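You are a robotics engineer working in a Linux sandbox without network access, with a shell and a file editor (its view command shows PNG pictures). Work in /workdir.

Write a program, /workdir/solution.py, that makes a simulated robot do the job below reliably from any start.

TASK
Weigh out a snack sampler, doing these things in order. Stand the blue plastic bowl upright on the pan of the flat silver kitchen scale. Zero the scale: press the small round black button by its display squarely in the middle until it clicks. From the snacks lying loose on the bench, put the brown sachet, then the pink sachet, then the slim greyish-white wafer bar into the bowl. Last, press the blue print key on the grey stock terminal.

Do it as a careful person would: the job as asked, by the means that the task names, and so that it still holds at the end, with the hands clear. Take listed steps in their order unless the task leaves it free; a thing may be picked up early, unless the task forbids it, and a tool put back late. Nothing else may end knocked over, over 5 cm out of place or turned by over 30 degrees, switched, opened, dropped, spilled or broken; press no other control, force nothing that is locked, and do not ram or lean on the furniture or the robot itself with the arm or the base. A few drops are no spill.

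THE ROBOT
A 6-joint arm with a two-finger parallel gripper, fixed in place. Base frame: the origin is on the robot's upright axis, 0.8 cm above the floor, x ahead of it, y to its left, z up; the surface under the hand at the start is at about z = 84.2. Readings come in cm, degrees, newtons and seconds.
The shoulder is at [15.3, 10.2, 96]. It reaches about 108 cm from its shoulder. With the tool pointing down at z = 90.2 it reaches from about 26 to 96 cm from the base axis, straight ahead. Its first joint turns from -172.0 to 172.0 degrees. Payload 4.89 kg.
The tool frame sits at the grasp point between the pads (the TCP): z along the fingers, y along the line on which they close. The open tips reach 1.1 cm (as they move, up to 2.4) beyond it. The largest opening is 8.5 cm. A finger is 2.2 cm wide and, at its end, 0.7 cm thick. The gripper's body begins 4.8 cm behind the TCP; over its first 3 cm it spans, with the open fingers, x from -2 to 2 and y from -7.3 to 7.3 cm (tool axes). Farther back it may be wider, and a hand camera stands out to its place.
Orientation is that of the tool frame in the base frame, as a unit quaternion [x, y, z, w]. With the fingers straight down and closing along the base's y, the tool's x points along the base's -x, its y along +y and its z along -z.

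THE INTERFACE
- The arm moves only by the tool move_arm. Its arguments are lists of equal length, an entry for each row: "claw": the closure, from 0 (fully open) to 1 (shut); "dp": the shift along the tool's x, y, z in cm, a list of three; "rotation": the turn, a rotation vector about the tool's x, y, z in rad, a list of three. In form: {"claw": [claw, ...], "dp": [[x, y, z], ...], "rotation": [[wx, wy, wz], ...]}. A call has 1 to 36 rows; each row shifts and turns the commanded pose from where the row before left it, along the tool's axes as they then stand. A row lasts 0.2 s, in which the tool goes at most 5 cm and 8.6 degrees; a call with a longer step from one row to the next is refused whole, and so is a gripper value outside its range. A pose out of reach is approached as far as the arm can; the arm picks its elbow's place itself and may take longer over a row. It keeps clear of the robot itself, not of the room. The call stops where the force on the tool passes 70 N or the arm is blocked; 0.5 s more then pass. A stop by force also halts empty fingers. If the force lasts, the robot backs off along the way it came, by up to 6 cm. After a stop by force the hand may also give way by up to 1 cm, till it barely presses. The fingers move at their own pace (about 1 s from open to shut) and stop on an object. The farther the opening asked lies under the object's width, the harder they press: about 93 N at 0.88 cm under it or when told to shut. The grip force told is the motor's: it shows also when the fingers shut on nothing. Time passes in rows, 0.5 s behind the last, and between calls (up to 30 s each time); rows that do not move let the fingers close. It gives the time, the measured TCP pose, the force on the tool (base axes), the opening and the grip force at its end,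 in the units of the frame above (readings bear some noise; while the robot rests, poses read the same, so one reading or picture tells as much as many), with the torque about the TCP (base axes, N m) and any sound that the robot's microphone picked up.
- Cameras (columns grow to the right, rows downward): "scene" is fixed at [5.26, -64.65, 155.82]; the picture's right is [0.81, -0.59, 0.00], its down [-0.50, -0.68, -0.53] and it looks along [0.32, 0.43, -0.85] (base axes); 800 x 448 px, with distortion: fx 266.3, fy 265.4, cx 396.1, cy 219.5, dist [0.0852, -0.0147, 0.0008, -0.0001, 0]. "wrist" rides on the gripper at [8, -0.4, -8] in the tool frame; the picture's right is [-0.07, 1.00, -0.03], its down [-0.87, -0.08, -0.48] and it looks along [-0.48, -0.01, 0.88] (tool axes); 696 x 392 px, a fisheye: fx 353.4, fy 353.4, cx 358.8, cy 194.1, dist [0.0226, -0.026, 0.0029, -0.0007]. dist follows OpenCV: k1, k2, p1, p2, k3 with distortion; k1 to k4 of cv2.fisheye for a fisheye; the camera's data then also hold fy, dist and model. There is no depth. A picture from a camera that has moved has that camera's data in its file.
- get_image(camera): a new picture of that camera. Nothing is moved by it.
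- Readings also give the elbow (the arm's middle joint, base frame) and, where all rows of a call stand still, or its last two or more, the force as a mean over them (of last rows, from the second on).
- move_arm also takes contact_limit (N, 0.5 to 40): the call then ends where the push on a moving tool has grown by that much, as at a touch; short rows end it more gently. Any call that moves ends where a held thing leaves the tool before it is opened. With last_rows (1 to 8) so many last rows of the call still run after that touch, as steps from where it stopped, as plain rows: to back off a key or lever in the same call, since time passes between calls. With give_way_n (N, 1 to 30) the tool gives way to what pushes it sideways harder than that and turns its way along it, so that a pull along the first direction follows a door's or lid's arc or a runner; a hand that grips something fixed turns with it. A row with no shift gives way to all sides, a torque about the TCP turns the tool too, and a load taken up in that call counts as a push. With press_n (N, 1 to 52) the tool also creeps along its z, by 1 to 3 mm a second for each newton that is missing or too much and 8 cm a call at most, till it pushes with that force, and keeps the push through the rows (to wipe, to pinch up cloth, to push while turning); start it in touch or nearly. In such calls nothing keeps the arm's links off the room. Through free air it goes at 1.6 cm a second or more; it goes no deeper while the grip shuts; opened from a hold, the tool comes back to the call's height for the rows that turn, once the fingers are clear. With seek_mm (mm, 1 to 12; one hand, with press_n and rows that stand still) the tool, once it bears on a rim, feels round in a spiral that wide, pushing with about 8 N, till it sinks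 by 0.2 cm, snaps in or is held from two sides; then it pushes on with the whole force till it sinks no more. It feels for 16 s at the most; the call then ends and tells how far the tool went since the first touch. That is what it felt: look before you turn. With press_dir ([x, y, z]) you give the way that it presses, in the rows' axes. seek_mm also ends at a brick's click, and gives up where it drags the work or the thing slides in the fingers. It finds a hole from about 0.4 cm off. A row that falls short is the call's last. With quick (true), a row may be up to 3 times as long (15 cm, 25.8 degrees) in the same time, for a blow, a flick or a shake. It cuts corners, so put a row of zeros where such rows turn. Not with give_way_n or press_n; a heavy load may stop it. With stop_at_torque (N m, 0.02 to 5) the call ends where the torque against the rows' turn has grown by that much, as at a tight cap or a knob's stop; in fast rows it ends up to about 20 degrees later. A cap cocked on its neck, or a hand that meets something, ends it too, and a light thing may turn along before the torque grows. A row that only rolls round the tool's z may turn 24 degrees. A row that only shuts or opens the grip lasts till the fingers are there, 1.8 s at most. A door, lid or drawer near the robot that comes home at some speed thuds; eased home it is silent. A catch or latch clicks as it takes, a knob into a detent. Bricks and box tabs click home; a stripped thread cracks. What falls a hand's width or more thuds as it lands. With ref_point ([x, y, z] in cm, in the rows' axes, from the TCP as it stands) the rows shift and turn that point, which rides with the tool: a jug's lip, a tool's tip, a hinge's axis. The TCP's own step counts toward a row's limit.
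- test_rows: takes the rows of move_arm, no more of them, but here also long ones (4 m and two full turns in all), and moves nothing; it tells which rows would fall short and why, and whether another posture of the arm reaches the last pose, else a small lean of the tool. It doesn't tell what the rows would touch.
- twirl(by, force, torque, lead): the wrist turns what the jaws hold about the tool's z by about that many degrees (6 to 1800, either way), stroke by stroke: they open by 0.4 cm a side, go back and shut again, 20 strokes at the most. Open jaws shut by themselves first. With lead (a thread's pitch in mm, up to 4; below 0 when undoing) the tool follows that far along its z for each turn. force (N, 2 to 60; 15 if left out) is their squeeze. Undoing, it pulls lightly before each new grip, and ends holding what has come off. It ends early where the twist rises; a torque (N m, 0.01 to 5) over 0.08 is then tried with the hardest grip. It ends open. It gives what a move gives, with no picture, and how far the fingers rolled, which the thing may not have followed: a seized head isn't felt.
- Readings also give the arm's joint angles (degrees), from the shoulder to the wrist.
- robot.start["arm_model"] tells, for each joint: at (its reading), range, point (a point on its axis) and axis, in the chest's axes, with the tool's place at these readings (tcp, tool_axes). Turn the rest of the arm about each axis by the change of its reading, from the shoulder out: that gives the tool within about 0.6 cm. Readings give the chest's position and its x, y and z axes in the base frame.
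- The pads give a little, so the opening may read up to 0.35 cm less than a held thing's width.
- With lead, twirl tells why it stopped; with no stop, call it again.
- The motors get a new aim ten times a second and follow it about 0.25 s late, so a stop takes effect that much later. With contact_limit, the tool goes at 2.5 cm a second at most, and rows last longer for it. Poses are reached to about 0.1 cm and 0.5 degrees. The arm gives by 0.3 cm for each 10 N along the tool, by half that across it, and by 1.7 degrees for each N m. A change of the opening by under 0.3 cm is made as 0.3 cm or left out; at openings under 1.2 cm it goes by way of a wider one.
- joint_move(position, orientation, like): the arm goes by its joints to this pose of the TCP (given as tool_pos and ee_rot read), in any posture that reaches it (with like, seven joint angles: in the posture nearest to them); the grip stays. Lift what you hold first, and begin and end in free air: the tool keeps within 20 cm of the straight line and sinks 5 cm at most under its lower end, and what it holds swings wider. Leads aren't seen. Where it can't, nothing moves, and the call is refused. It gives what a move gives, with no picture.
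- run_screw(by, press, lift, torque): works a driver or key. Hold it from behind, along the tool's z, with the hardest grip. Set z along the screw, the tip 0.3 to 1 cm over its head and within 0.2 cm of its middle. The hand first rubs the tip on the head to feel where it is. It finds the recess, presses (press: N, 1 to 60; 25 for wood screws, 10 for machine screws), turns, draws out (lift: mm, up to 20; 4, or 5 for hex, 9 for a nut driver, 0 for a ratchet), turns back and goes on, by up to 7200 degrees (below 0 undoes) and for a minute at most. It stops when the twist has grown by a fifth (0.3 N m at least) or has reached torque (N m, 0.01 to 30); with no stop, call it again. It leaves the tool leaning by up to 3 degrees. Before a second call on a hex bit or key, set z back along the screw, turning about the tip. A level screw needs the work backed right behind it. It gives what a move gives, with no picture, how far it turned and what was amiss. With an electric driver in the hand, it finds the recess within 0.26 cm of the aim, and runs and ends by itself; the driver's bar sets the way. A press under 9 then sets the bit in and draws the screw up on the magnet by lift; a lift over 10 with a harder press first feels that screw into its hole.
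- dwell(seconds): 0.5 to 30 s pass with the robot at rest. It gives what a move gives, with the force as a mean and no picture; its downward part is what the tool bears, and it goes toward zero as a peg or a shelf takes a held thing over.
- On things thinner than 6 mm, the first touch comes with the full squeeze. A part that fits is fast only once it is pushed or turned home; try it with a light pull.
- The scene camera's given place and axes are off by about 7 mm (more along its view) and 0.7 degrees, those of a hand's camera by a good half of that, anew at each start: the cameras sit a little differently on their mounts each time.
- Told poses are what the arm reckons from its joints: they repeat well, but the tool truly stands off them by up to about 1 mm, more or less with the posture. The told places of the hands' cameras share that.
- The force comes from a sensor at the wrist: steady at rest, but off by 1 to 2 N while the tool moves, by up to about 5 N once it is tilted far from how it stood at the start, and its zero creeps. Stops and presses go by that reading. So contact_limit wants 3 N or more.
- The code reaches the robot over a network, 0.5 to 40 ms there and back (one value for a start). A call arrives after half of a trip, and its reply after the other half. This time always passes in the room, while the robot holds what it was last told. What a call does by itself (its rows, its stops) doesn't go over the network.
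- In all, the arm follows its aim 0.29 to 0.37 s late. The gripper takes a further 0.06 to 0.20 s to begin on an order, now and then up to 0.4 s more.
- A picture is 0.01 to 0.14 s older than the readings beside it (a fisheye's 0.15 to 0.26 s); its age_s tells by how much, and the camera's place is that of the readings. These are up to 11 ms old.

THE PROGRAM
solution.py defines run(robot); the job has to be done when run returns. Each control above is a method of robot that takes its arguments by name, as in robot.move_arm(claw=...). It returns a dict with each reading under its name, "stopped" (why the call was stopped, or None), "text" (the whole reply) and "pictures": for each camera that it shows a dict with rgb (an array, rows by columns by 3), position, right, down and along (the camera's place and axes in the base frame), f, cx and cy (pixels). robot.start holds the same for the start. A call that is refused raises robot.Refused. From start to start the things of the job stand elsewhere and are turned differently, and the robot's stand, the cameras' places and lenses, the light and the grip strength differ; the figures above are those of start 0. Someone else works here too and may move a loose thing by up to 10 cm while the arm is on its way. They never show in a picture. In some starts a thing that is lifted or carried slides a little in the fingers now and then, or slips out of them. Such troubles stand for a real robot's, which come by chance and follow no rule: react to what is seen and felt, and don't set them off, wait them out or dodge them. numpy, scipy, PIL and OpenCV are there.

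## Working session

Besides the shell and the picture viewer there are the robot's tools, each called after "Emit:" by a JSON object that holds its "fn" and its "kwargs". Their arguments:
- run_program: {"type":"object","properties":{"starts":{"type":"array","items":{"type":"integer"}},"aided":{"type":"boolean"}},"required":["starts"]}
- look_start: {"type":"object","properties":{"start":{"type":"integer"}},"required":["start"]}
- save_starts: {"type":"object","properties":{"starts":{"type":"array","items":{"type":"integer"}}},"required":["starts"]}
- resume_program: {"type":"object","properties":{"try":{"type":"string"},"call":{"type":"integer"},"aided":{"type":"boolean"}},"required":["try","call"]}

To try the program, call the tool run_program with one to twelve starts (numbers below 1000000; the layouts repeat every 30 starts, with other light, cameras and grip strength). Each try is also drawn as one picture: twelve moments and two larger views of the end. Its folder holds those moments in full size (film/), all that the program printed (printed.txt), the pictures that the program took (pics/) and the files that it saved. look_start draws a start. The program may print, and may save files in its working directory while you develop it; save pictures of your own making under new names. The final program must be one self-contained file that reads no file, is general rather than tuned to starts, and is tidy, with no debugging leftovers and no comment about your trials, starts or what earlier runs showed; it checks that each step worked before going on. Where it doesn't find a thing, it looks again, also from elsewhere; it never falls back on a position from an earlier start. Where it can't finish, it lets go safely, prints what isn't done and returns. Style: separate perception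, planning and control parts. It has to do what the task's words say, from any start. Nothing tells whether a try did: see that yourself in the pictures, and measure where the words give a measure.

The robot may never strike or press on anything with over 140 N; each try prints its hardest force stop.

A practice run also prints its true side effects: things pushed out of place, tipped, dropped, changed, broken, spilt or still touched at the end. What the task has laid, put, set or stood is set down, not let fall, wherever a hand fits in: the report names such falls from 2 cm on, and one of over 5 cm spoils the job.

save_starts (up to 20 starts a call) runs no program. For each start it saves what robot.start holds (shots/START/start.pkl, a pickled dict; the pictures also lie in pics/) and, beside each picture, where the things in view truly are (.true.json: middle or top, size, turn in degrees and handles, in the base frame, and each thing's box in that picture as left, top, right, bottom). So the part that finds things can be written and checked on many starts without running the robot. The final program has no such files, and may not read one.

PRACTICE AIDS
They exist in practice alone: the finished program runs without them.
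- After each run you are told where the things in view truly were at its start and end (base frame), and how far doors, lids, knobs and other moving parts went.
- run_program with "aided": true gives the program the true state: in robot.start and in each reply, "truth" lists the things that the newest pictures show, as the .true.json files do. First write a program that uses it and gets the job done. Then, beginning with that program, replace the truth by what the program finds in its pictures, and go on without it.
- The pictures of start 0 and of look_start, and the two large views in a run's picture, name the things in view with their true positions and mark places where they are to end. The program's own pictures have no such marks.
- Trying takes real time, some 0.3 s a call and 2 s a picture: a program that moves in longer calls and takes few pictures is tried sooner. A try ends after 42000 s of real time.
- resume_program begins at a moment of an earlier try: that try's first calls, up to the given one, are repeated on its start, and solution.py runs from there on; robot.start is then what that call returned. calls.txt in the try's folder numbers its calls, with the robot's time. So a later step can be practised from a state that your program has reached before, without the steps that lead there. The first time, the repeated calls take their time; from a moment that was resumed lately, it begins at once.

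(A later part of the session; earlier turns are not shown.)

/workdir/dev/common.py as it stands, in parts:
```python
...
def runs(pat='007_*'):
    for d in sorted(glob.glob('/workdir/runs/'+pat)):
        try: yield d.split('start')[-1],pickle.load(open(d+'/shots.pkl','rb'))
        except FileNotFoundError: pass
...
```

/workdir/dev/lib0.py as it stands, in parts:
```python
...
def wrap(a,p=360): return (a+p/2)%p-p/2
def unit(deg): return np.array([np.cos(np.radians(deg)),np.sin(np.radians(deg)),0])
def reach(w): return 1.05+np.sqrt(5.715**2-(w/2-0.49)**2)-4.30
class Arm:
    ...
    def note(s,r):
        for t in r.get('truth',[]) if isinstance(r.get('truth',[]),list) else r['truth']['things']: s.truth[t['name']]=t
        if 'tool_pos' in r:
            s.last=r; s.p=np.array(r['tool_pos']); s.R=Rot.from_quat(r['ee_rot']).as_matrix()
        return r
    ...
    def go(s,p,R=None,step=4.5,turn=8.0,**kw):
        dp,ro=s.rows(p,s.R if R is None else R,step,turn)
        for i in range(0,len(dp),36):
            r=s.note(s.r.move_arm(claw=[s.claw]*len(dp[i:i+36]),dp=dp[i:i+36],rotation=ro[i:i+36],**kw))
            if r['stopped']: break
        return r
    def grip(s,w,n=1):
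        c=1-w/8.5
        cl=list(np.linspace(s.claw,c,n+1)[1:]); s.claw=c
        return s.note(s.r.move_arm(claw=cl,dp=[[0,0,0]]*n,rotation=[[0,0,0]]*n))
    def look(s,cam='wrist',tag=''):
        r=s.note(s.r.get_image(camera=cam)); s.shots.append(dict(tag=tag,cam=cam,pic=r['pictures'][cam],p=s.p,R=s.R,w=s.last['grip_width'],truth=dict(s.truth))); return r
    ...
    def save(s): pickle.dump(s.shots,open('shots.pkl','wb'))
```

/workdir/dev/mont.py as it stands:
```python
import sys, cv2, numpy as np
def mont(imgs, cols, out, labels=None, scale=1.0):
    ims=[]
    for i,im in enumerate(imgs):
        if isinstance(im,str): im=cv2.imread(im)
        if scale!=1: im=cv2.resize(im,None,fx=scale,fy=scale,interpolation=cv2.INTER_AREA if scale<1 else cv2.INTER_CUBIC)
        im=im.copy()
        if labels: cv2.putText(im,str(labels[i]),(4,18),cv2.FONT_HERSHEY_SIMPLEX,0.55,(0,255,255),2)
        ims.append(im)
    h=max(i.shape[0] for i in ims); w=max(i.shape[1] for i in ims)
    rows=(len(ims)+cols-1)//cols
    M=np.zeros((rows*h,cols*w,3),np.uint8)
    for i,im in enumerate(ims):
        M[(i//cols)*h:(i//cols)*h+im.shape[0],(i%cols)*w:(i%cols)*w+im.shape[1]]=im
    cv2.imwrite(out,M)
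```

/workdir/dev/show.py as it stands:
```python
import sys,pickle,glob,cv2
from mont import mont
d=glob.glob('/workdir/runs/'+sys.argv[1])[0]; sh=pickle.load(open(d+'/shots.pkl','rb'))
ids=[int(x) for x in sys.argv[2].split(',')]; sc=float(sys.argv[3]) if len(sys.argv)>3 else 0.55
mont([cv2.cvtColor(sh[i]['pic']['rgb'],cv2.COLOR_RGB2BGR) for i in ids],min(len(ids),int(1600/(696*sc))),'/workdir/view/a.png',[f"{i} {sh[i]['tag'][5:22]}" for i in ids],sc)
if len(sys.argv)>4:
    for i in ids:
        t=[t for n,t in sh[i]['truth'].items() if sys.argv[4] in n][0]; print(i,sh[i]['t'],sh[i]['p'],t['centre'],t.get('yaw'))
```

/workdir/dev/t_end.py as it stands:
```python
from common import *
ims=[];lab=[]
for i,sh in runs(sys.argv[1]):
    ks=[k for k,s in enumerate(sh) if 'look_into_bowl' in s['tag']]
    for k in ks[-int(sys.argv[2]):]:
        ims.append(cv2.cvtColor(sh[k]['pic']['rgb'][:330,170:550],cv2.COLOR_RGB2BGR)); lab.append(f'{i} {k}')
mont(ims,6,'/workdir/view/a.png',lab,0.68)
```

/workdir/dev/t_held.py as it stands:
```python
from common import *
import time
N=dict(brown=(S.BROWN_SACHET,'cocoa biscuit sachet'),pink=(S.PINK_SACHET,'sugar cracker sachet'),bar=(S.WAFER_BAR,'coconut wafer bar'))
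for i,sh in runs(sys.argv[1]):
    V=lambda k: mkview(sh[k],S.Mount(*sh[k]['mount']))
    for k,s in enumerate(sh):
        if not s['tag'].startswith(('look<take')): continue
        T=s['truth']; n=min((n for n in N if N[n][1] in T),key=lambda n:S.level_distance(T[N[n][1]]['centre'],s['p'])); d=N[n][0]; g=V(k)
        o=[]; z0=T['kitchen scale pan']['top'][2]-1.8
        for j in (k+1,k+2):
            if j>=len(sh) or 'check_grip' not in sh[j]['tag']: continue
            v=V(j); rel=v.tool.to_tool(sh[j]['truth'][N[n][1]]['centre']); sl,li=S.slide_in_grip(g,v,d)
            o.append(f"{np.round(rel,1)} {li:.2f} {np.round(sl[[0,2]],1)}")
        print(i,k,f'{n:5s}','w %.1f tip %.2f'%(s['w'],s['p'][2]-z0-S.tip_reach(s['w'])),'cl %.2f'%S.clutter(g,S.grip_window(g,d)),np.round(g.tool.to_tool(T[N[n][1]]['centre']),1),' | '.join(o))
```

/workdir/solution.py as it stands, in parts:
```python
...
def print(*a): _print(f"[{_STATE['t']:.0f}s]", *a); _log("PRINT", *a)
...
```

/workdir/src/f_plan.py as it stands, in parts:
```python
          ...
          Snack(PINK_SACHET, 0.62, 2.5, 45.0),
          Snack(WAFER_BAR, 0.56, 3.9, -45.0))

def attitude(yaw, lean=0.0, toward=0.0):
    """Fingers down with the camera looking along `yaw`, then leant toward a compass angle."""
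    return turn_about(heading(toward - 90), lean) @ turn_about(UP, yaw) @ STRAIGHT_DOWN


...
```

```bash
cd /workdir/dev && python t_held.py '016_*' 2>&1 | cut -c1-170; grep -h "grip<move_bowl" ../runs/016_*/log.txt | awk '$(NF-1)<1 {printf "%s %s; ", $(NF-1), $NF}'; echo; for d in ../runs/016_*; do grep -A2 "bowl_sides" $d/log.txt | grep fit_ring; grep -B1 bowl_sides $d/log.txt | head -1; done; python t_end.py '016_*' 1
```

```text
106 22 brown w 4.4 tip -0.04 cl 0.81 [0.  0.  1.5] [-0.1 -0.1  1.6] 0.59 [-0.   0.5] | [-0.1 -0.1  1.7] 0.41 [-0.3  1. ]
106 28 pink  w 4.7 tip -0.05 cl 0.89 [0.2 0.2 1.4] [0.2 0.1 1.8] 0.62 [-0.   0.5] | [0.2 0.1 1.8] 0.63 [-0.3  1. ]
106 34 bar   w 1.6 tip -0.11 cl 0.78 [-0.   0.1  1.6] [-0.1  0.2  2. ] 0.89 [-0.  0.] | [-0.   0.1  2.1] 0.74 [-0.3  1. ]
107 22 brown w 4.3 tip 0.00 cl 0.71 [-0.1 -0.   1.5] [-0.1 -0.1  1.7] 0.60 [-0.  0.] | [-0.1 -0.1  1.7] 0.42 [-0.  0.]
107 28 pink  w 4.7 tip 0.05 cl 0.89 [ 0.2 -0.1  1.5] [ 0.2 -0.1  1.6] 0.87 [-0.   0.5] | [ 0.2 -0.1  1.6] 0.78 [-0.   0.5]
107 34 bar   w 1.4 tip -0.02 cl 0.84 [ 0.1 -0.   1.7] [ 0.1 -0.   2.1] 0.86 [-0.   0.5] | [0.  0.2 2.2] 0.67 [-0.6  1.5]
108 25 brown w 4.4 tip 0.04 cl 0.79 [0.1 0.1 1.5] [0.1 0.  1.6] 0.81 [-0.  0.] | [0.2 0.  1.7] 0.66 [-0.   0.5]
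108 31 pink  w 4.7 tip 0.05 cl 0.89 [0.1 0.1 1.4] [0.1 0.  1.6] 0.76 [-0.   0.5] | [ 0.2 -0.1  1.7] 0.63 [-0.   0.5]
108 37 bar   w 1.5 tip 0.02 cl 0.78 [-0.  -0.   1.8] [-0.  -0.   2.2] 0.82 [-0.3  0. ] | [-0.1 -0.   2.3] 0.78 [-0.3  0.5]
109 22 brown w 4.4 tip 0.07 cl 0.74 [-0.2 -0.2  1.6] [-0.2 -0.1  1.9] 0.73 [-0.  0.] | [-0.2 -0.2  1.8] 0.58 [-0.6  1.5]
109 28 pink  w 4.7 tip 0.03 cl 0.89 [0.1 0.  1.5] [ 0.1 -0.   1.7] 0.62 [-0.   0.5] | [ 0.1 -0.1  1.8] 0.55 [-0.3  1.5]
109 34 bar   w 1.6 tip 0.00 cl 0.82 [-0.9 -0.   1.7] [-0.9 -0.1  2.3] 0.95 [-0.  0.] | [-0.9 -0.   2.3] 0.83 [-0.3  0.5]
110 22 brown w 4.4 tip 0.08 cl 0.66 [-0.1 -0.1  1.6] [-0.2 -0.1  1.7] 0.63 [-0.  0.] | [-0.1 -0.1  1.9] 0.46 [-0.  0.]
110 28 pink  w 4.7 tip 0.06 cl 0.91 [ 0.1 -0.1  1.5] [ 0.1 -0.1  1.6] 0.80 [-0.   0.5] | [ 0.  -0.1  1.6] 0.79 [-0.6  1.5]
110 34 bar   w 1.5 tip 0.03 cl 0.85 [-0.   0.   1.7] [-0.  -0.1  2. ] 0.96 [-0.  0.] | [ 0.  -0.1  2. ] 0.89 [-0.3  1.5]
111 22 brown w 4.4 tip 0.01 cl 0.66 [-0.1 -0.1  1.6] [-0.1 -0.2  1.8] 0.55 [-0.3  1. ] | [-0.1 -0.1  2. ] 0.34 [-0.3  1. ]
111 28 pink  w 4.7 tip 0.04 cl 0.90 [0.1 0.1 1.5] [ 0.  -0.   1.6] 0.70 [-0.   0.5] | [0.1 0.  1.8] 0.59 [-0.   0.5]
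111 34 bar   w 1.5 tip -0.02 cl 0.86 [ 0.1 -0.1  1.7] [ 0.1 -0.1  2.2] 0.96 [-0.   0.5] | [-0.  -0.1  2.2] 0.85 [-0.3  0.5]
112 22 brown w 4.3 tip 0.01 cl 0.63 [-0.1 -0.   1.5] [-0.1 -0.   1.6] 0.62 [-0.  0.] | [-0.1 -0.1  1.6] 0.37 [-0.  0.]
112 39 pink  w 4.7 tip 0.01 cl 0.91 [ 0.  -0.1  1.4] [-0.  -0.1  1.6] 0.89 [-0.  0.] | [ 0.  -0.   1.5] 0.79 [-0.  0.]
112 45 bar   w 1.4 tip -0.02 cl 0.79 [-0.1  0.   1.7] [-0.1  0.   2. ] 0.96 [-0.3  1. ] | [-0.1 -0.   2.1] 0.78 [-0.6  1. ]
113 24 brown w 4.4 tip 0.06 cl 0.67 [ 0.  -0.1  1.5] [-0.   0.1  1.7] 0.71 [-0.   0.5] | [-0.1  0.   1.7] 0.45 [-0.3  1. ]
113 30 pink  w 4.7 tip 0.05 cl 0.89 [0.2 0.1 1.4] [0.1 0.  1.5] 0.75 [-0.  0.] | [0.2 0.1 1.6] 0.68 [-0.  0.]
113 36 bar   w 1.5 tip -0.01 cl 0.80 [-0.1  0.   1.7] [-0.   0.   2.1] 0.93 [-0.  0.] | [-0.   0.   2.2] 0.82 [-0.6  0.5]
0.4 76.6; 0.55 77.1; 0.6 41.4; 0.41 8.3; 0.48 49.3; 0.64 88.8; 0.56 69.7; 0.39 24.0; 
  46.0 #13  fit_ring (R[ 55.6  -14.22  91.31] r7.53 t0.0, 0.622)
  41.8 #12  fit_ring (R[ 55.48 -14.24  91.31] r7.44 t0.1, 1.000)
  47.2 #13  fit_ring (R[ 51.03 -12.83  91.37] r7.43 t0.0, 0.644)
  42.6 #12  fit_ring (R[ 50.99 -12.83  91.37] r7.41 t0.1, 1.000)
  62.5 #16  fit_ring (R[ 50.01 -17.27  90.96] r7.36 t0.0, 0.644)
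  57.3 #15  fit_ring (R[ 49.94 -17.31  90.96] r7.38 t0.2, 1.000)
  45.0 #13  fit_ring (R[ 44.47 -21.08  91.59] r7.23 t0.0, 0.644)
  40.9 #12  fit_ring (R[ 44.64 -20.95  91.59] r7.33 t0.1, 1.000)
  44.5 #13  fit_ring (R[51.22 -8.64 91.15] r7.40 t0.0, 0.633)
  40.2 #12  fit_ring (R[51.23 -8.64 91.15] r7.40 t0.1, 1.000)
  45.8 #13  fit_ring (R[ 50.71 -21.97  90.85] r7.33 t0.0, 0.633)
  41.3 #12  fit_ring (R[ 50.74 -21.83  90.85] r7.36 t0.2, 1.000)
  45.3 #13  fit_ring (R[ 48.29 -15.63  91.7 ] r7.33 t0.0, 0.622)
  40.4 #12  fit_ring (R[ 48.08 -15.8   91.7 ] r7.35 t0.1, 1.000)
  45.2 #13  fit_ring (R[ 40.65 -13.43  89.98] r7.49 t0.0, 0.600)
  40.9 #12  fit_ring (R[ 40.54 -13.42  89.98] r7.41 t0.4, 1.000)
```

View /workdir/view/a.png

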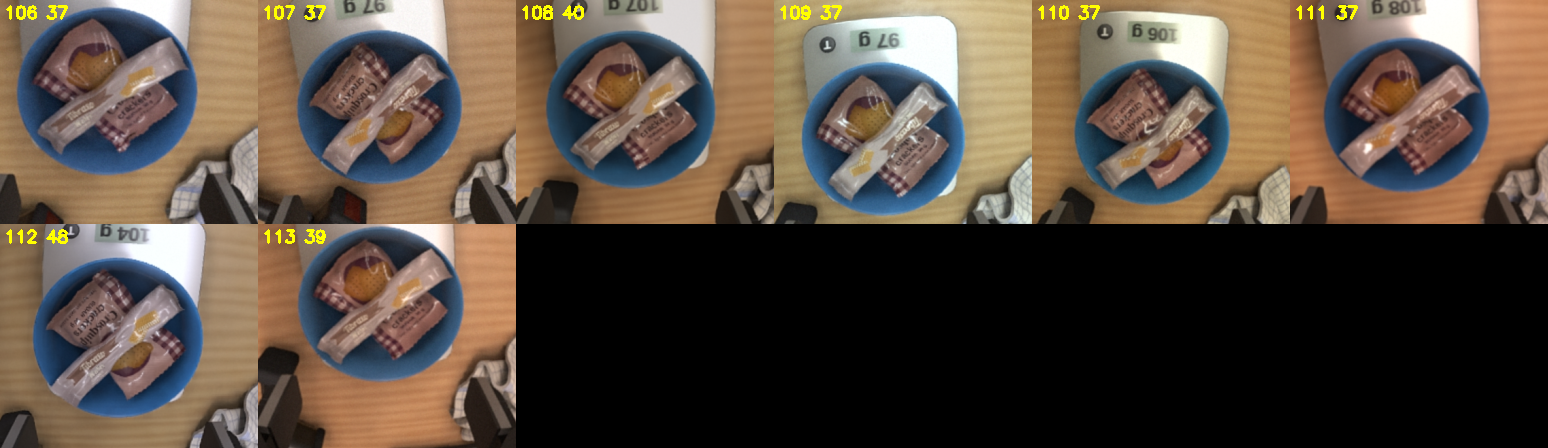

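```bash
cd /workdir && sed -n '1,14p' runs/016_start108/log.txt | cut -c1-150; grep -A14 -m1 "changed_area" runs/016_start112/log.txt | cut -c1-140; grep -A3 "w 0.41 8.3" runs/016_start109/log.txt | cut -c1-150; grep -n "feel<lay_in" runs/01[56]_*/log.txt | grep -c stopped; tail -32 runs/015_start105/calls.txt | cut -c1-80 | head -16; sed -n 1,60p dev/lib0.py
```

```text
   3.4 #2   surface_height (84.610, 0.491)
  12.9 #3   scan kitchen scale (S[   8.2  -109.3    86.41] a60 s0.20 z1.00, S[  12.4  -104.4    86.41] a130 s0.17 z1.00)
  19.1 #4   scan kitchen scale (S[ 64.95 -34.52  86.41] a50 s0.29 z1.00, S[ 60.4  -36.97  86.41] a90 s0.16 z1.00)
  23.6 #6   scan kitchen scale (S[ 35.6  -38.4   86.41] a140 s0.86 z1.00, S[ 31.75 -34.9   86.41] a140 s0.30 z1.00)
  23.6 #6   refine kitchen scale S[ 35.7  -38.19  86.41] a137 s0.86 z1.00
  27.7 #7   find_scale Scale[ 25.98 -36.62  86.41] a-42 pan[ 37.39 -39.49  86.24]
  51.0 #13  calibrate (M[ 0.4   0.11 -0.09][-0.22 -0.66 -0.19], [ 26.22 -35.86  86.92], 0.304)
  51.0 #13  find_scale Scale[ 26.23 -35.87  86.92] a-42 pan[ 37.64 -38.74  86.75]
  54.6 #14  scan blue bowl (S[ 50.01 -17.41  91.05] a0 s0.97 z1.00)
  54.6 #14  refine blue bowl S[ 49.88 -17.28  91.05] a0 s0.97 z0.99
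  57.3 #15  fit_ring (R[ 49.94 -17.31  90.96] r7.38 t0.2, 1.000)
  57.3 #15  bowl_sides (90, -90)
  58.8 #15  grip<move_bowl<stand_bowl [ 47.46 -24.41 107.29] F [-0.7, -0.3, 1.6] w 3.63 0.1   
  62.5 #16  fit_ring (R[ 50.01 -17.27  90.96] r7.36 t0.0, 0.644)
 135.2 #25  changed_area 75.645
 139.5 #27  scan pink sachet (S[ 59.1  -29.65  86.65] a220 s0.08 z1.00, S[ 61.55 -24.05  86.65] a110 s0.08 z1.00)
 142.7 #28  scan pink sachet (S[ 37.   -36.3   86.65] a20 s0.10 z1.00, S[ 29.65 -37.7   86.65] a260 s0.07 z1.00)
 145.7 #29  scan pink sachet (S[ 27.55 -62.6   86.65] a80 s0.07 z1.00, S[ 37.35 -38.1   86.65] a100 s0.07 z1.00)
 148.8 #30  scan pink sachet (S[ 11.05 -39.5   86.65] a350 s0.05 z1.00, S[ -1.2  -53.15  86.65] a10 s0.04 z1.00)
 151.8 #31  scan pink sachet (S[ 22.95 -65.1   86.65] a240 s0.04 z1.00, S[ 17.35 -81.9   86.65] a220 s0.02 z1.00)
 151.8 #31  short row 2 (row 2: the arm would meet the robot's body; short by 6.4 cm and 5.0 degrees; no clear posture reaches the last po
 151.8 #31  short row 2 (row 2: the arm would meet the robot's body; short by 5.8 cm and 6.0 degrees; no clear posture reaches the last po
 151.8 #31  short row 2 (row 2: the arm would meet the robot's body; short by 4.3 cm and 5.0 degrees; no clear posture reaches the last po
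 155.8 #32  scan pink sachet (S[ 42.25 -75.95  86.65] a90 s0.09 z1.00, S[ 27.2  -83.65  86.65] a110 s0.06 z1.00)
 158.6 #33  scan pink sachet (S[ 54.9  -60.2   86.65] a130 s0.12 z1.00, S[ 50.7  -63.    86.65] a300 s0.07 z1.00)
 162.3 #34  scan pink sachet (S[ 55.95 -59.8   86.65] a150 s0.12 z1.00, S[ 46.5  -57.7   86.65] a150 s0.10 z1.00)
 165.3 #35  scan pink sachet (S[ 77.   -40.9   86.65] a170 s0.10 z1.00, S[ 65.8  -40.2   86.65] a310 s0.09 z1.00)
 169.0 #36  scan pink sachet (S[ 65.45 -40.5   86.65] a310 s0.12 z1.00, S[ 77.35 -34.55  86.65] a290 s0.12 z1.00)
 172.5 #37  scan pink sachet (S[81.24  6.35 86.65] a20 s0.75 z1.00, S[75.64  4.25 86.65] a200 s0.12 z1.00)
  48.7 #13  grip<move_bowl<stand_bowl [ 40.21 -26.33  91.43] F [0.3, -0.5, 0.1] w 0.41 8.3   
  48.7 #13  way_is_clear True
  51.5 #13  move<carry<move_bowl<stand_bowl [ 30.75 -50.59  94.71] F [0.4, -0.1, -0.3] w 0.41 8.1   
  54.0 #13  feel<move_bowl<stand_bowl [ 30.87 -50.62  93.17] F [0.7, 0.0, 0.5] w 0.41 8.2  stopped in row 10: the force on the tool 
0
149 225.1 s get_image
150 226.6 s move_arm
151 227.9 s move_arm
152 228.9 s dwell
153 228.9 s get_image
154 232.7 s move_arm
155 233.7 s dwell
156 233.7 s get_image
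157 234.7 s move_arm
158 237.3 s move_arm
159 238.6 s move_arm
160 240.4 s move_arm
161 242.5 s move_arm
162 244.2 s move_arm
163 245.2 s dwell
164 245.2 s get_image
import numpy as np, cv2, pickle, time
from scipy.spatial.transform import Rotation as Rot
np.set_printoptions(precision=2,suppress=True,linewidth=200)
DOWN=np.diag([-1.,1.,-1.])
def rz(deg): return Rot.from_euler('z',deg,degrees=True).as_matrix()
def attitude(yaw,pitch=0,roll=0):
    return rz(yaw)@DOWN@Rot.from_euler('y',pitch,degrees=True).as_matrix()@Rot.from_euler('x',roll,degrees=True).as_matrix()
def wrap(a,p=360): return (a+p/2)%p-p/2
def unit(deg): return np.array([np.cos(np.radians(deg)),np.sin(np.radians(deg)),0])
def reach(w): return 1.05+np.sqrt(5.715**2-(w/2-0.49)**2)-4.30
class Arm:
    def __init__(s,robot):
        s.r=robot; s.truth={}; s.note(robot.start); s.claw=1-min(8.5,s.last['grip_width'])/8.5; s.shots=[]
    def note(s,r):
        for t in r.get('truth',[]) if isinstance(r.get('truth',[]),list) else r['truth']['things']: s.truth[t['name']]=t
        if 'tool_pos' in r:
            s.last=r; s.p=np.array(r['tool_pos']); s.R=Rot.from_quat(r['ee_rot']).as_matrix()
        return r
    def rows(s,p,R,step=4.5,turn=8.0):
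        p=np.array(p,float); w=Rot.from_matrix(s.R.T@R).as_rotvec()
        n=max(1,int(np.ceil(max(np.linalg.norm(p-s.p)/step,np.degrees(np.linalg.norm(w))/turn))))
        return [((s.R@Rot.from_rotvec(w*k/n).as_matrix()).T@(p-s.p)/n).tolist() for k in range(n)],[(w/n).tolist()]*n
    def go(s,p,R=None,step=4.5,turn=8.0,**kw):
        dp,ro=s.rows(p,s.R if R is None else R,step,turn)
        for i in range(0,len(dp),36):
            r=s.note(s.r.move_arm(claw=[s.claw]*len(dp[i:i+36]),dp=dp[i:i+36],rotation=ro[i:i+36],**kw))
            if r['stopped']: break
        return r
    def grip(s,w,n=1):
        c=1-w/8.5
        cl=list(np.linspace(s.claw,c,n+1)[1:]); s.claw=c
        return s.note(s.r.move_arm(claw=cl,dp=[[0,0,0]]*n,rotation=[[0,0,0]]*n))
    def look(s,cam='wrist',tag=''):
        r=s.note(s.r.get_image(camera=cam)); s.shots.append(dict(tag=tag,cam=cam,pic=r['pictures'][cam],p=s.p,R=s.R,w=s.last['grip_width'],truth=dict(s.truth))); return r
    def show(s,tag):
        r=s.last; print(tag,'t',r['time'],s.p,'F',r['wrist_force'],'T',r['wrist_torque'],'w',r['grip_width'],r['gripper_force'],r['stopped'] or '',r.get('sound',''))
    def save(s): pickle.dump(s.shots,open('shots.pkl','wb'))
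```

```bash
cd /workdir && cat > dev/e8.py <<'E'
def run(robot):
    a=Arm(robot)
    for k in range(12):
        a.look(); t=a.truth
        print(a.last['time'],[ (n[:5],t[n]['centre']) for n in ('coconut wafer bar','sugar cracker sachet','plastic bowl') if n in t])
        a.note(robot.dwell(seconds=0.5 if k<6 else 4))
    print(t['coconut wafer bar'])
    a.save()
E
cat dev/lib0.py dev/e8.py > solution.py
```

```text
(no output)
```

Emit:
{"fn": "resume_program", "kwargs": {"try": "015_start105", "call": 163, "aided": true}}

```text
start 105: the program ran to its end; ended at 279 s after 24 calls; force stops 0; side effects: none; picture: runs/017_start105/film.png
truly, at the start (base frame, cm): plastic bowl middle [44.8, -9.3, 87.4], turned -8.0 degrees; kitchen scale pan top [36.8, -35.3, 86.1], turned -135.0 degrees; kitchen scale tare button middle [25.6, -31.9, 86.2], slid to -0.0 (shut 0.0, open 0.2); cocoa biscuit sachet middle [6.3, -58.1, 85.2], turned 100.0 degrees; sugar cracker sachet middle [93.6, 7.2, 85.2], turned -109.0 degrees; coconut wafer bar middle [62.0, -0.2, 85.2], turned 172.0 degrees; print key middle [74.4, -43.8, 88.6], slid to -0.0 (shut 0.0, open 0.3); kitchen scale middle [35.5, -34.0, 85.2], turned -135.0 degrees; scanner trigger middle [40.0, -58.2, 87.6], slid to -0.0 (shut 0.0, open 0.4); barcode scanner middle [38.4, -57.0, 87.6], turned -151.0 degrees; chocolate wafer box middle [23.5, -72.1, 85.9], turned -105.0 degrees
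truly, at the end (base frame, cm): plastic bowl middle [36.6, -35.2, 89.2], turned -7.0 degrees; kitchen scale tare button middle [25.6, -31.9, 86.2], slid to -0.0 (shut 0.0, open 0.2); cocoa biscuit sachet middle [36.5, -35.1, 88.3]; sugar cracker sachet middle [36.4, -35.4, 89.6]; coconut wafer bar middle [36.6, -35.1, 91.1]; print key middle [74.4, -43.8, 88.6], slid to -0.0 (shut 0.0, open 0.3); kitchen scale middle [35.5, -34.0, 85.2], turned -135.0 degrees; scanner trigger middle [40.0, -58.2, 87.6], slid to -0.0 (shut 0.0, open 0.4); barcode scanner middle [38.4, -57.0, 87.6], turned -151.0 degrees; checked cloth middle [63.8, -34.1, 86.4], its own corners [[69.8, -42.9, 84.6], [58.2, -42.6, 84.7], [55.1, -24.7, 84.6], [75.2, -35.5, 88.7]], 36% lying open; chocolate wafer box middle [23.5, -72.1, 85.9], turned -105.0 degrees; save key middle [77.8, -40.3, 88.6], slid to -0.0 (shut 0.0, open 0.3)
truly, parts that move: kitchen scale tare button slides from 0 (shut) to 2 (open) mm: -0 at the start, -0 to 1.4 on the way, -0 at the end; print key slides from 0 (shut) to 3 (open) mm: -0 at the start, -0 to -0 on the way, -0 at the end; scanner trigger slides from 0 (shut) to 4 (open) mm: -0 at the start, -0 to -0 on the way, -0 at the end; save key slides from 0 (shut) to 3 (open) mm: -0 at the start, -0 to -0 on the way, -0 at the end; plus key slides from 0 (shut) to 3 (open) mm: -0 at the start, -0 to -0 on the way, -0 at the end; clear key slides from 0 (shut) to 3 (open) mm: -0 at the start, -0 to -0 on the way, -0 at the end; ink pad lid turns from 0 (shut) to 170 (open) degrees: -0 at the start, -0 to -0 on the way, -0 at the end
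245.2 [('cocon', [36.6, -35.1, 91.1]), ('sugar', [36.4, -35.4, 89.6]), ('plast', [36.6, -35.2, 89.2])]
246.2 [('cocon', [36.6, -35.1, 91.1]), ('sugar', [36.4, -35.4, 89.6]), ('plast', [36.6, -35.2, 89.2])]
247.2 [('cocon', [36.6, -35.1, 91.1]), ('sugar', [36.4, -35.4, 89.6]), ('plast', [36.6, -35.2, 89.2])]
248.3 [('cocon', [36.6, -35.1, 91.1]), ('sugar', [36.4, -35.4, 89.6]), ('plast', [36.6, -35.2, 89.2])]
249.3 [('cocon', [36.6, -35.1, 91.1]), ('sugar', [36.4, -35.4, 89.6]), ('plast', [36.6, -35.2, 89.2])]
250.3 [('cocon', [36.6, -35.1, 91.1]), ('sugar', [36.4, -35.4, 89.6]), ('plast', [36.6, -35.2, 89.2])]
251.4 [('cocon', [36.6, -35.1, 91.1]), ('sugar', [36.4, -35.4, 89.6]), ('plast', [36.6, -35.2, 89.2])]
255.9 [('cocon', [36.6, -35.1, 91.1]), ('sugar', [36.4, -35.4, 89.6]), ('plast', [36.6, -35.2, 89.2])]
260.4 [('cocon', [36.6, -35.1, 91.1]), ('sugar', [36.4, -35.4, 89.6]), ('plast', [36.6, -35.2, 89.2])]
265.0 [('cocon', [36.6, -35.1, 91.1]), ('sugar', [36.4, -35.4, 89.6]), ('plast', [36.6, -35.2, 89.2])]
269.5 [('cocon', [36.6, -35.1, 91.1]), ('sugar', [36.4, -35.4, 89.6]), ('plast', [36.6, -35.2, 89.2])]
274.0 [('cocon', [36.6, -35.1, 91.1]), ('sugar', [36.4, -35.4, 89.6]), ('plast', [36.6, -35.2, 89.2])]
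{'name': 'coconut wafer bar', 'centre': [36.6, -35.1, 91.1], 'corners': [[35.1, -42.1, 92.5], [38.2, -42.1, 92.5], [38.1, -28.5, 92.1], [35.1, -28.6, 92.0]], 'top_z': 92.8}
```

```bash
cd /workdir/dev && python - <<'E'
from common import *
sh=next(runs('017_*'))[1]
mont([cv2.cvtColor(s['pic']['rgb'][:330,200:520],cv2.COLOR_RGB2BGR) for s in sh],6,'/workdir/view/a.png',[str(i) for i in range(12)],0.7)
E
```

```text
(no output)
```

View /workdir/view/a.png

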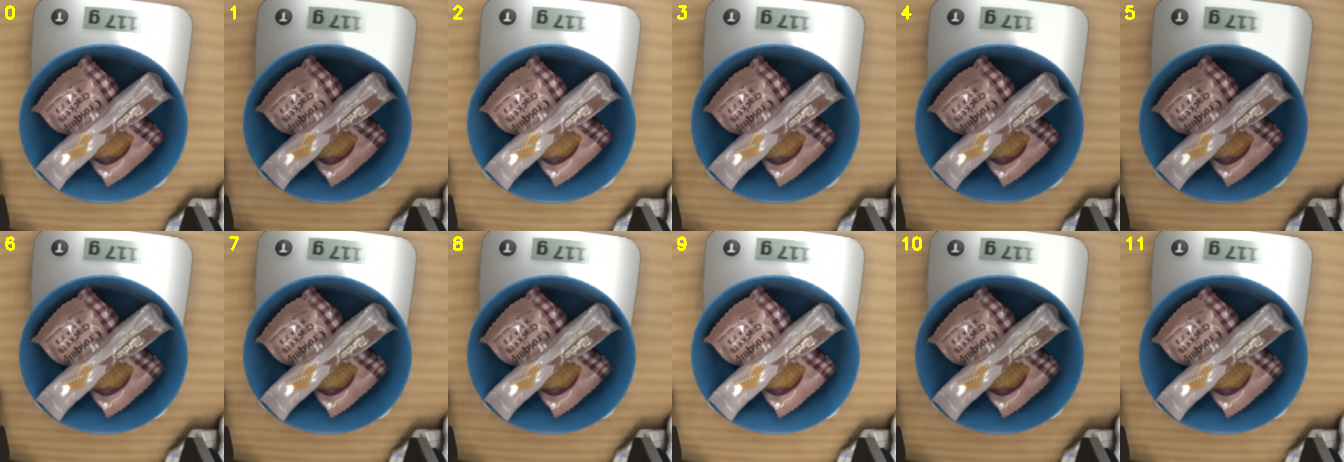

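```bash
cd /workdir && cat > dev/e8.py <<'E'
def run(robot):
    a=Arm(robot); a.look(); t=a.truth; pan=86.1
    a.go([a.p[0],a.p[1],pan+4.7+reach(1.6)],step=0.4); a.look(); print(t['coconut wafer bar'])
    a.grip(3.1); a.look(); print(t['coconut wafer bar'])
    a.go(a.p+[0,0,10],step=1)
    for k in range(2):
        a.look(); t=a.truth
        print(a.last['time'],[ (n[:5],t[n]['centre']) for n in ('coconut wafer bar','sugar cracker sachet','plastic bowl') if n in t])
        a.note(robot.dwell(seconds=3))
    print(t['coconut wafer bar'])
    a.save()
E
cat dev/lib0.py dev/e8.py > solution.py
```

```text
(no output)
```

Emit:
{"fn": "resume_program", "kwargs": {"try": "015_start105", "call": 157, "aided": true}}

```text
start 105: the program ran to its end; ended at 248 s after 10 calls; force stops 0; side effects: none; picture: runs/018_start105/film.png
truly, at the start (base frame, cm): plastic bowl middle [44.8, -9.3, 87.4], turned -8.0 degrees; kitchen scale pan top [36.8, -35.3, 86.1], turned -135.0 degrees; kitchen scale tare button middle [25.6, -31.9, 86.2], slid to -0.0 (shut 0.0, open 0.2); cocoa biscuit sachet middle [6.3, -58.1, 85.2], turned 100.0 degrees; sugar cracker sachet middle [93.6, 7.2, 85.2], turned -109.0 degrees; coconut wafer bar middle [62.0, -0.2, 85.2], turned 172.0 degrees; print key middle [74.4, -43.8, 88.6], slid to -0.0 (shut 0.0, open 0.3); kitchen scale middle [35.5, -34.0, 85.2], turned -135.0 degrees; scanner trigger middle [40.0, -58.2, 87.6], slid to -0.0 (shut 0.0, open 0.4); barcode scanner middle [38.4, -57.0, 87.6], turned -151.0 degrees; chocolate wafer box middle [23.5, -72.1, 85.9], turned -105.0 degrees
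truly, at the end (base frame, cm): plastic bowl middle [36.6, -35.2, 89.2], turned -7.0 degrees; kitchen scale tare button middle [25.6, -31.9, 86.2], slid to -0.0 (shut 0.0, open 0.2); cocoa biscuit sachet middle [36.5, -35.0, 88.3]; sugar cracker sachet middle [36.5, -35.4, 89.6]; coconut wafer bar middle [36.6, -35.1, 91.2]; print key middle [74.4, -43.8, 88.6], slid to -0.0 (shut 0.0, open 0.3); kitchen scale middle [35.5, -34.0, 85.2], turned -135.0 degrees; scanner trigger middle [40.0, -58.2, 87.6], slid to -0.0 (shut 0.0, open 0.4); barcode scanner middle [38.4, -57.0, 87.6], turned -151.0 degrees; checked cloth middle [63.8, -34.1, 86.4], its own corners [[69.8, -42.9, 84.6], [58.2, -42.6, 84.7], [55.1, -24.7, 84.6], [75.2, -35.5, 88.7]], 36% lying open; chocolate wafer box middle [23.5, -72.1, 85.9], turned -105.0 degrees; save key middle [77.8, -40.3, 88.6], slid to -0.0 (shut 0.0, open 0.3)
truly, parts that move: kitchen scale tare button slides from 0 (shut) to 2 (open) mm: -0 at the start, -0 to 1.4 on the way, -0 at the end; print key slides from 0 (shut) to 3 (open) mm: -0 at the start, -0 to -0 on the way, -0 at the end; scanner trigger slides from 0 (shut) to 4 (open) mm: -0 at the start, -0 to -0 on the way, -0 at the end; save key slides from 0 (shut) to 3 (open) mm: -0 at the start, -0 to -0 on the way, -0 at the end; plus key slides from 0 (shut) to 3 (open) mm: -0 at the start, -0 to -0 on the way, -0 at the end; clear key slides from 0 (shut) to 3 (open) mm: -0 at the start, -0 to -0 on the way, -0 at the end; ink pad lid turns from 0 (shut) to 170 (open) degrees: -0 at the start, -0 to -0 on the way, -0 at the end
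{'name': 'coconut wafer bar', 'centre': [36.6, -35.1, 91.9], 'corners': [[35.2, -42.4, 92.6], [38.3, -42.4, 92.6], [38.0, -27.8, 92.5], [34.9, -28.0, 92.6]], 'top_z': 92.9}
{'name': 'coconut wafer bar', 'centre': [36.6, -35.1, 91.2], 'corners': [[35.2, -42.1, 92.5], [38.3, -42.1, 92.5], [38.1, -28.4, 92.4], [35.0, -28.5, 92.2]], 'top_z': 92.8}
240.9 [('cocon', [36.6, -35.1, 91.2]), ('sugar', [36.5, -35.4, 89.6]), ('plast', [36.6, -35.2, 89.2])]
244.4 [('cocon', [36.6, -35.1, 91.2]), ('sugar', [36.5, -35.4, 89.6]), ('plast', [36.6, -35.2, 89.2])]
{'name': 'coconut wafer bar', 'centre': [36.6, -35.1, 91.2], 'corners': [[35.2, -42.1, 92.5], [38.2, -42.1, 92.5], [38.0, -28.4, 92.4], [35.0, -28.6, 92.2]], 'top_z': 92.8}
```

```bash
cd /workdir/dev && python show.py '018_*' 0,1,2,3,4 0.45
```

```text
(no output)
```

View /workdir/view/a.png

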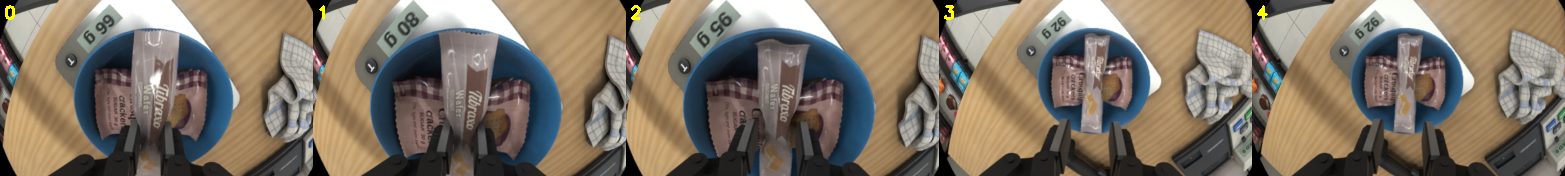

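```bash
cd /workdir && sed -i 's/WAFER_BAR, 0.56, 3.9/WAFER_BAR, 0.56, 4.3/' src/f_plan.py && cat > dev/e9.py <<'E'
TESTS=(('sugar cracker sachet',7.6,4.8),('coconut wafer bar',2.8,1.6),('cocoa biscuit sachet',6.8,4.5))
def run(robot):
    a=Arm(robot); T=a.truth; z0=T['plastic bowl']['foot_top_z'][0]; home=(a.p.copy(),a.R.copy())
    for N,W0,w in TESTS:
        if N not in T: continue
        c=np.array(T[N]['centre']); c[2]=z0; az=np.degrees(np.arctan2(c[1],c[0])); yaw=az+wrap(T[N]['yaw']+90-az,180); R=attitude(yaw); wo=min(8.5,W0+2)
        a.grip(wo); a.go(c+[0,0,24],R); a.go(c+[0,0,4],R); a.look()
        c=np.array(T[N]['centre']); c[2]=z0; a.go(c+[0,0,4],R); a.go(c+[0,0,reach(wo)+0.05],R,step=1)
        ws=np.linspace(wo,w,int((wo-w)/0.35)+1); z=np.array([reach(x) for x in ws])
        a.claw=1-w/8.5; a.note(robot.move_arm(claw=list(1-ws[1:]/8.5),dp=[[0,0,-d] for d in np.diff(z)],rotation=[[0,0,0]]*(len(ws)-1)))
        a.go(a.p+[0,0,4],step=1); a.go(c+[0,0,20],attitude(az))
        R2=Rot.from_rotvec(np.radians(108)*unit(az-90)).as_matrix()@attitude(az if W0>3 else az+90)
        r=a.go(c+[0,0,19],R2); print(N,r['stopped'],a.R[:,2]); a.grip(8.5); a.go(c+[0,0,28],R2)
        a.go(c+[0,0,28],attitude(az)); a.look(); c=np.array(T[N]['centre']); c[2]=z0
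        a.go(c+[0,0,28]-3.5*unit(az),attitude(az)); a.note(robot.dwell(seconds=0.5)); a.look(tag='far '+N); print(T[N])
        a.go(c+[0,0,7],attitude(az)); a.note(robot.dwell(seconds=0.5)); a.look(tag='near '+N); a.go(c+[0,0,24])
    a.go(*home); a.look(); a.save()
E
cat dev/lib0.py dev/e9.py > solution.py
```

```text
(no output)
```

Emit:
{"fn": "run_program", "kwargs": {"starts": [107,110,113], "aided": true}}

```text
start 107: the program crashed; ended at 34 s after 21 calls; force stops 0; side effects: s sugar was dropped, not set down; pressed on bench with the arm or base; sugar cracker sachet was let fall 22 cm into its place; picture: runs/019_start107/film.png
truly, at the start (base frame, cm): plastic bowl middle [51.1, -12.9, 88.5], turned 120.0 degrees; kitchen scale pan top [41.1, -32.8, 87.2], turned -127.0 degrees; kitchen scale tare button middle [29.5, -30.9, 87.3], slid to -0.0 (shut 0.0, open 0.2); cocoa biscuit sachet middle [23.8, -56.9, 86.3], turned -59.0 degrees; sugar cracker sachet middle [74.4, 19.4, 86.3], turned -53.0 degrees; coconut wafer bar middle [56.5, 8.0, 86.3], turned -41.0 degrees; print key middle [79.3, -37.6, 89.7], slid to -0.0 (shut 0.0, open 0.3); scanner trigger middle [45.6, -52.2, 88.7], slid to -0.0 (shut 0.0, open 0.4); barcode scanner middle [43.8, -53.2, 88.7], turned -84.0 degrees; kitchen scale middle [39.6, -31.8, 86.3], turned -127.0 degrees; chocolate wafer box middle [29.4, -72.2, 87.0], turned -130.0 degrees; cheese cracker sachet middle [26.0, -85.7, 95.1], turned -131.0 degrees; cheese cracker sachet middle [26.1, -85.7, 93.4], turned -128.0 degrees
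truly, at the end (base frame, cm): plastic bowl middle [51.1, -12.9, 88.5], turned 120.0 degrees; kitchen scale pan top [41.1, -32.8, 87.2], turned -127.0 degrees; kitchen scale tare button middle [29.5, -30.9, 87.3], slid to -0.0 (shut 0.0, open 0.2); cocoa biscuit sachet middle [23.8, -56.9, 86.3], turned -59.0 degrees; sugar cracker sachet middle [68.2, 16.5, 86.2]; coconut wafer bar middle [57.1, 8.3, 86.1]; print key middle [79.3, -37.6, 89.7], slid to -0.0 (shut 0.0, open 0.3); vanilla wafer box middle [84.3, -6.5, 87.0], turned -143.0 degrees; stock card middle [91.0, 2.3, 85.4], turned 145.0 degrees; lid middle [99.7, -9.8, 106.4], turned -146.0 degrees; water bottle middle [99.7, -9.8, 96.1], turned -146.0 degrees
truly, parts that move: kitchen scale tare button slides from 0 (shut) to 2 (open) mm: -0 at the start, -0 to -0 on the way, -0 at the end; print key slides from 0 (shut) to 3 (open) mm: -0 at the start, -0 to -0 on the way, -0 at the end; scanner trigger slides from 0 (shut) to 4 (open) mm: -0 at the start, -0 to -0 on the way, -0 at the end
sugar cracker sachet stopped in row 14: the arm was blocked (forearm on something outside); the commanded pose is now the measured one [0.91 0.23 0.34]
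{'name': 'sugar cracker sachet', 'centre': [68.2, 16.5, 86.2], 'corners': [[63.7, 10.9, 85.9], [74.9, 14.9, 87.3], [72.6, 22.1, 86.6], [61.2, 18.3, 86.2]], 'top_z': 87.3}
Traceback (most recent call last):
  File "solution.py", line 43, in run
    c=np.array(T[N]['centre']); c[2]=z0; az=np.degrees(np.arctan2(c[1],c[0])); yaw=az+wrap(T[N]['yaw']+90-az,180); R=attitude(yaw); wo=min(8.5,W0+2)
                                                                                           ~~~~^^^^^^^
KeyError: 'yaw'

start 110: the program ran to its end; ended at 96 s after 65 calls; force stops 0; side effects: bar white was dropped, not set down; s sugar was dropped, not set down; sugar cracker sachet was let fall 17 cm into its place; coconut wafer bar was let fall 24 cm into its place; picture: runs/019_start110/film.png
truly, at the start (base frame, cm): plastic bowl middle [51.2, -8.6, 88.3], turned 7.0 degrees; kitchen scale pan top [44.7, -35.2, 87.0], turned -128.0 degrees; kitchen scale tare button middle [33.1, -33.2, 87.2], slid to -0.0 (shut 0.0, open 0.2); cocoa biscuit sachet middle [17.6, -54.0, 86.1], turned -65.0 degrees; sugar cracker sachet middle [78.5, 15.4, 86.1], turned -33.0 degrees; coconut wafer bar middle [63.3, 2.3, 86.1], turned -146.0 degrees; print key middle [82.3, -40.7, 89.6], slid to -0.0 (shut 0.0, open 0.3); checked cloth middle [71.1, -31.7, 87.3], its own corners [[77.6, -40.1, 85.5], [66.0, -40.6, 85.6], [61.8, -22.9, 85.5], [82.5, -32.4, 89.7]], 36% lying open; kitchen scale middle [43.3, -34.1, 86.1], turned -128.0 degrees; vanilla wafer box middle [85.3, -10.6, 86.8], turned -109.0 degrees; save key middle [85.4, -37.1, 89.6], slid to -0.0 (shut 0.0, open 0.3)
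truly, at the end (base frame, cm): plastic bowl middle [51.1, -11.9, 88.3], turned 2.0 degrees; kitchen scale pan top [44.7, -35.2, 87.0], turned -128.0 degrees; cocoa biscuit sachet middle [14.8, -50.0, 86.0]; sugar cracker sachet middle [85.9, 18.7, 86.0]; coconut wafer bar middle [67.3, 4.8, 86.0]; print key middle [82.3, -40.7, 89.6], slid to -0.0 (shut 0.0, open 0.3); chocolate wafer box middle [37.1, -67.8, 86.8], turned -152.0 degrees; cheese cracker sachet middle [27.7, -87.3, 95.0], turned -132.0 degrees; kitchen scale middle [43.3, -34.1, 86.1], turned -128.0 degrees; barcode scanner middle [52.6, -58.4, 88.5], turned 179.0 degrees; matcha sachet middle [22.3, -93.7, 95.0], turned -130.0 degrees; top bench drawer middle [21.4, -71.1, 72.1], slid to 0.0 (shut 0.0, open 49.5)
truly, parts that move: kitchen scale tare button slides from 0 (shut) to 2 (open) mm: -0 at the start, -0 to -0 on the way, -0 at the end; print key slides from 0 (shut) to 3 (open) mm: -0 at the start, -0 to -0 on the way, -0 at the end; save key slides from 0 (shut) to 3 (open) mm: -0 at the start, -0 to -0 on the way, -0 at the end; ink pad lid turns from 0 (shut) to 170 (open) degrees: -0 at the start, -0 to -0 on the way, -0 at the end; left bench cupboard door turns from 0 (shut) to 108 (open) degrees: 0 at the start, 0 to 0 on the way, 0 at the end; clear key slides from 0 (shut) to 3 (open) mm: -0 at the start, -0 to -0 on the way, -0 at the end; top bench drawer slides from 0 (shut) to 495 (open) mm: 0 at the start, 0 to 0 on the way, 0 at the end; second bench drawer slides from 0 (shut) to 495 (open) mm: 0 at the start, 0 to 0 on the way, 0 at the end
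sugar cracker sachet stopped in row 14: the arm was blocked (forearm on something outside); the commanded pose is now the measured one [0.98 0.19 0.06]
{'name': 'sugar cracker sachet', 'centre': [85.9, 18.7, 86.0], 'corners': [[79.8, 18.6, 86.8], [89.2, 12.2, 85.9], [93.1, 19.0, 85.3], [82.6, 25.1, 86.3]], 'top_z': 87.1}
coconut wafer bar stopped in row 17: the arm was blocked (forearm on something outside); the commanded pose is now the measured one [ 0.98 -0.11  0.16]
{'name': 'coconut wafer bar', 'centre': [67.3, 4.8, 86.0], 'corners': [[62.3, -0.9, 86.1], [74.4, 7.6, 85.4], [72.7, 10.3, 85.7], [60.4, 1.7, 86.0]], 'top_z': 87.1}
cocoa biscuit sachet None [ 0.3  -0.94  0.14]
{'name': 'cocoa biscuit sachet', 'centre': [14.8, -50.0, 86.0], 'corners': [[12.9, -55.7, 85.4], [19.6, -53.8, 86.5], [16.3, -43.2, 85.8], [9.7, -45.4, 85.9]], 'top_z': 87.1}

start 113: the program crashed; ended at 31 s after 21 calls; force stops 0; side effects: s sugar was dropped, not set down; sugar cracker sachet was let fall 14 cm into its place; picture: runs/019_start113/film.png
truly, at the start (base frame, cm): plastic bowl middle [40.6, -13.4, 87.1], turned 143.0 degrees; kitchen scale pan top [36.1, -37.8, 85.8], turned -131.0 degrees; kitchen scale tare button middle [24.6, -35.2, 85.9], slid to -0.0 (shut 0.0, open 0.2); cocoa biscuit sachet middle [3.8, -51.7, 84.9], turned -8.0 degrees; sugar cracker sachet middle [76.4, 3.9, 84.9], turned 33.0 degrees; coconut wafer bar middle [60.8, -3.1, 84.9], turned 58.0 degrees; print key middle [73.1, -44.2, 88.3], slid to -0.0 (shut 0.0, open 0.3); kitchen scale middle [34.7, -36.7, 84.9], turned -131.0 degrees; scanner trigger middle [39.6, -60.9, 87.3], slid to -0.0 (shut 0.0, open 0.4); barcode scanner middle [38.3, -59.3, 87.3], turned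 -164.0 degrees; checked cloth middle [62.2, -34.9, 86.0], its own corners [[68.5, -43.4, 84.3], [56.9, -43.5, 84.4], [53.2, -25.8, 84.3], [73.6, -35.9, 88.4]], 36% lying open
truly, at the end (base frame, cm): plastic bowl middle [37.0, -16.7, 87.1], turned 137.0 degrees; kitchen scale pan top [36.1, -37.8, 85.8], turned -131.0 degrees; kitchen scale tare button middle [24.6, -35.2, 85.9], slid to -0.0 (shut 0.0, open 0.2); cocoa biscuit sachet middle [3.8, -51.7, 84.9], turned -8.0 degrees; sugar cracker sachet middle [81.9, 5.5, 84.8]; coconut wafer bar middle [62.5, -3.9, 84.7]; print key middle [73.1, -44.2, 88.3], slid to -0.0 (shut 0.0, open 0.3); stock card middle [87.0, -5.0, 84.0], turned 142.0 degrees; lid middle [97.6, -18.4, 105.0], turned -179.0 degrees; water bottle middle [97.6, -18.4, 94.7], turned -179.0 degrees; vanilla wafer box middle [75.8, -19.1, 85.6], turned -138.0 degrees; ink pad lid middle [112.7, -9.4, 85.6], turned to -0.0 degrees (shut 0.0, open 170.0); ink pad middle [112.7, -9.5, 84.7], turned 176.0 degrees
truly, parts that move: kitchen scale tare button slides from 0 (shut) to 2 (open) mm: -0 at the start, -0 to -0 on the way, -0 at the end; print key slides from 0 (shut) to 3 (open) mm: -0 at the start, -0 to -0 on the way, -0 at the end; scanner trigger slides from 0 (shut) to 4 (open) mm: -0 at the start, -0 to -0 on the way, -0 at the end; ink pad lid turns from 0 (shut) to 170 (open) degrees: -0 at the start, -0 to -0 on the way, -0 at the end; clear key slides from 0 (shut) to 3 (open) mm: -0 at the start, -0 to -0 on the way, -0 at the end; save key slides from 0 (shut) to 3 (open) mm: -0 at the start, -0 to -0 on the way, -0 at the end
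sugar cracker sachet stopped in row 14: the arm was blocked (forearm on something outside); the commanded pose is now the measured one [0.99 0.05 0.12]
{'name': 'sugar cracker sachet', 'centre': [81.9, 5.5, 84.8], 'corners': [[76.2, 1.7, 85.1], [87.9, 1.3, 84.4], [88.2, 9.1, 84.4], [76.2, 9.6, 85.2]], 'top_z': 85.8}
Traceback (most recent call last):
  File "solution.py", line 43, in run
    c=np.array(T[N]['centre']); c[2]=z0; az=np.degrees(np.arctan2(c[1],c[0])); yaw=az+wrap(T[N]['yaw']+90-az,180); R=attitude(yaw); wo=min(8.5,W0+2)
                                                                                           ~~~~^^^^^^^
KeyError: 'yaw'
```

```bash
cd /workdir/dev && python - <<'E'
from common import *
ims=[];lab=[]
for i,sh in runs('019_*'):
    for k,s in enumerate(sh):
        if s['tag'].startswith('near'): ims.append(cv2.cvtColor(s['pic']['rgb'],cv2.COLOR_RGB2BGR)); lab.append(f'{i} {k}')
mont(ims,3,'/workdir/view/a.png',lab,0.65)
E
```

```text
(no output)
```

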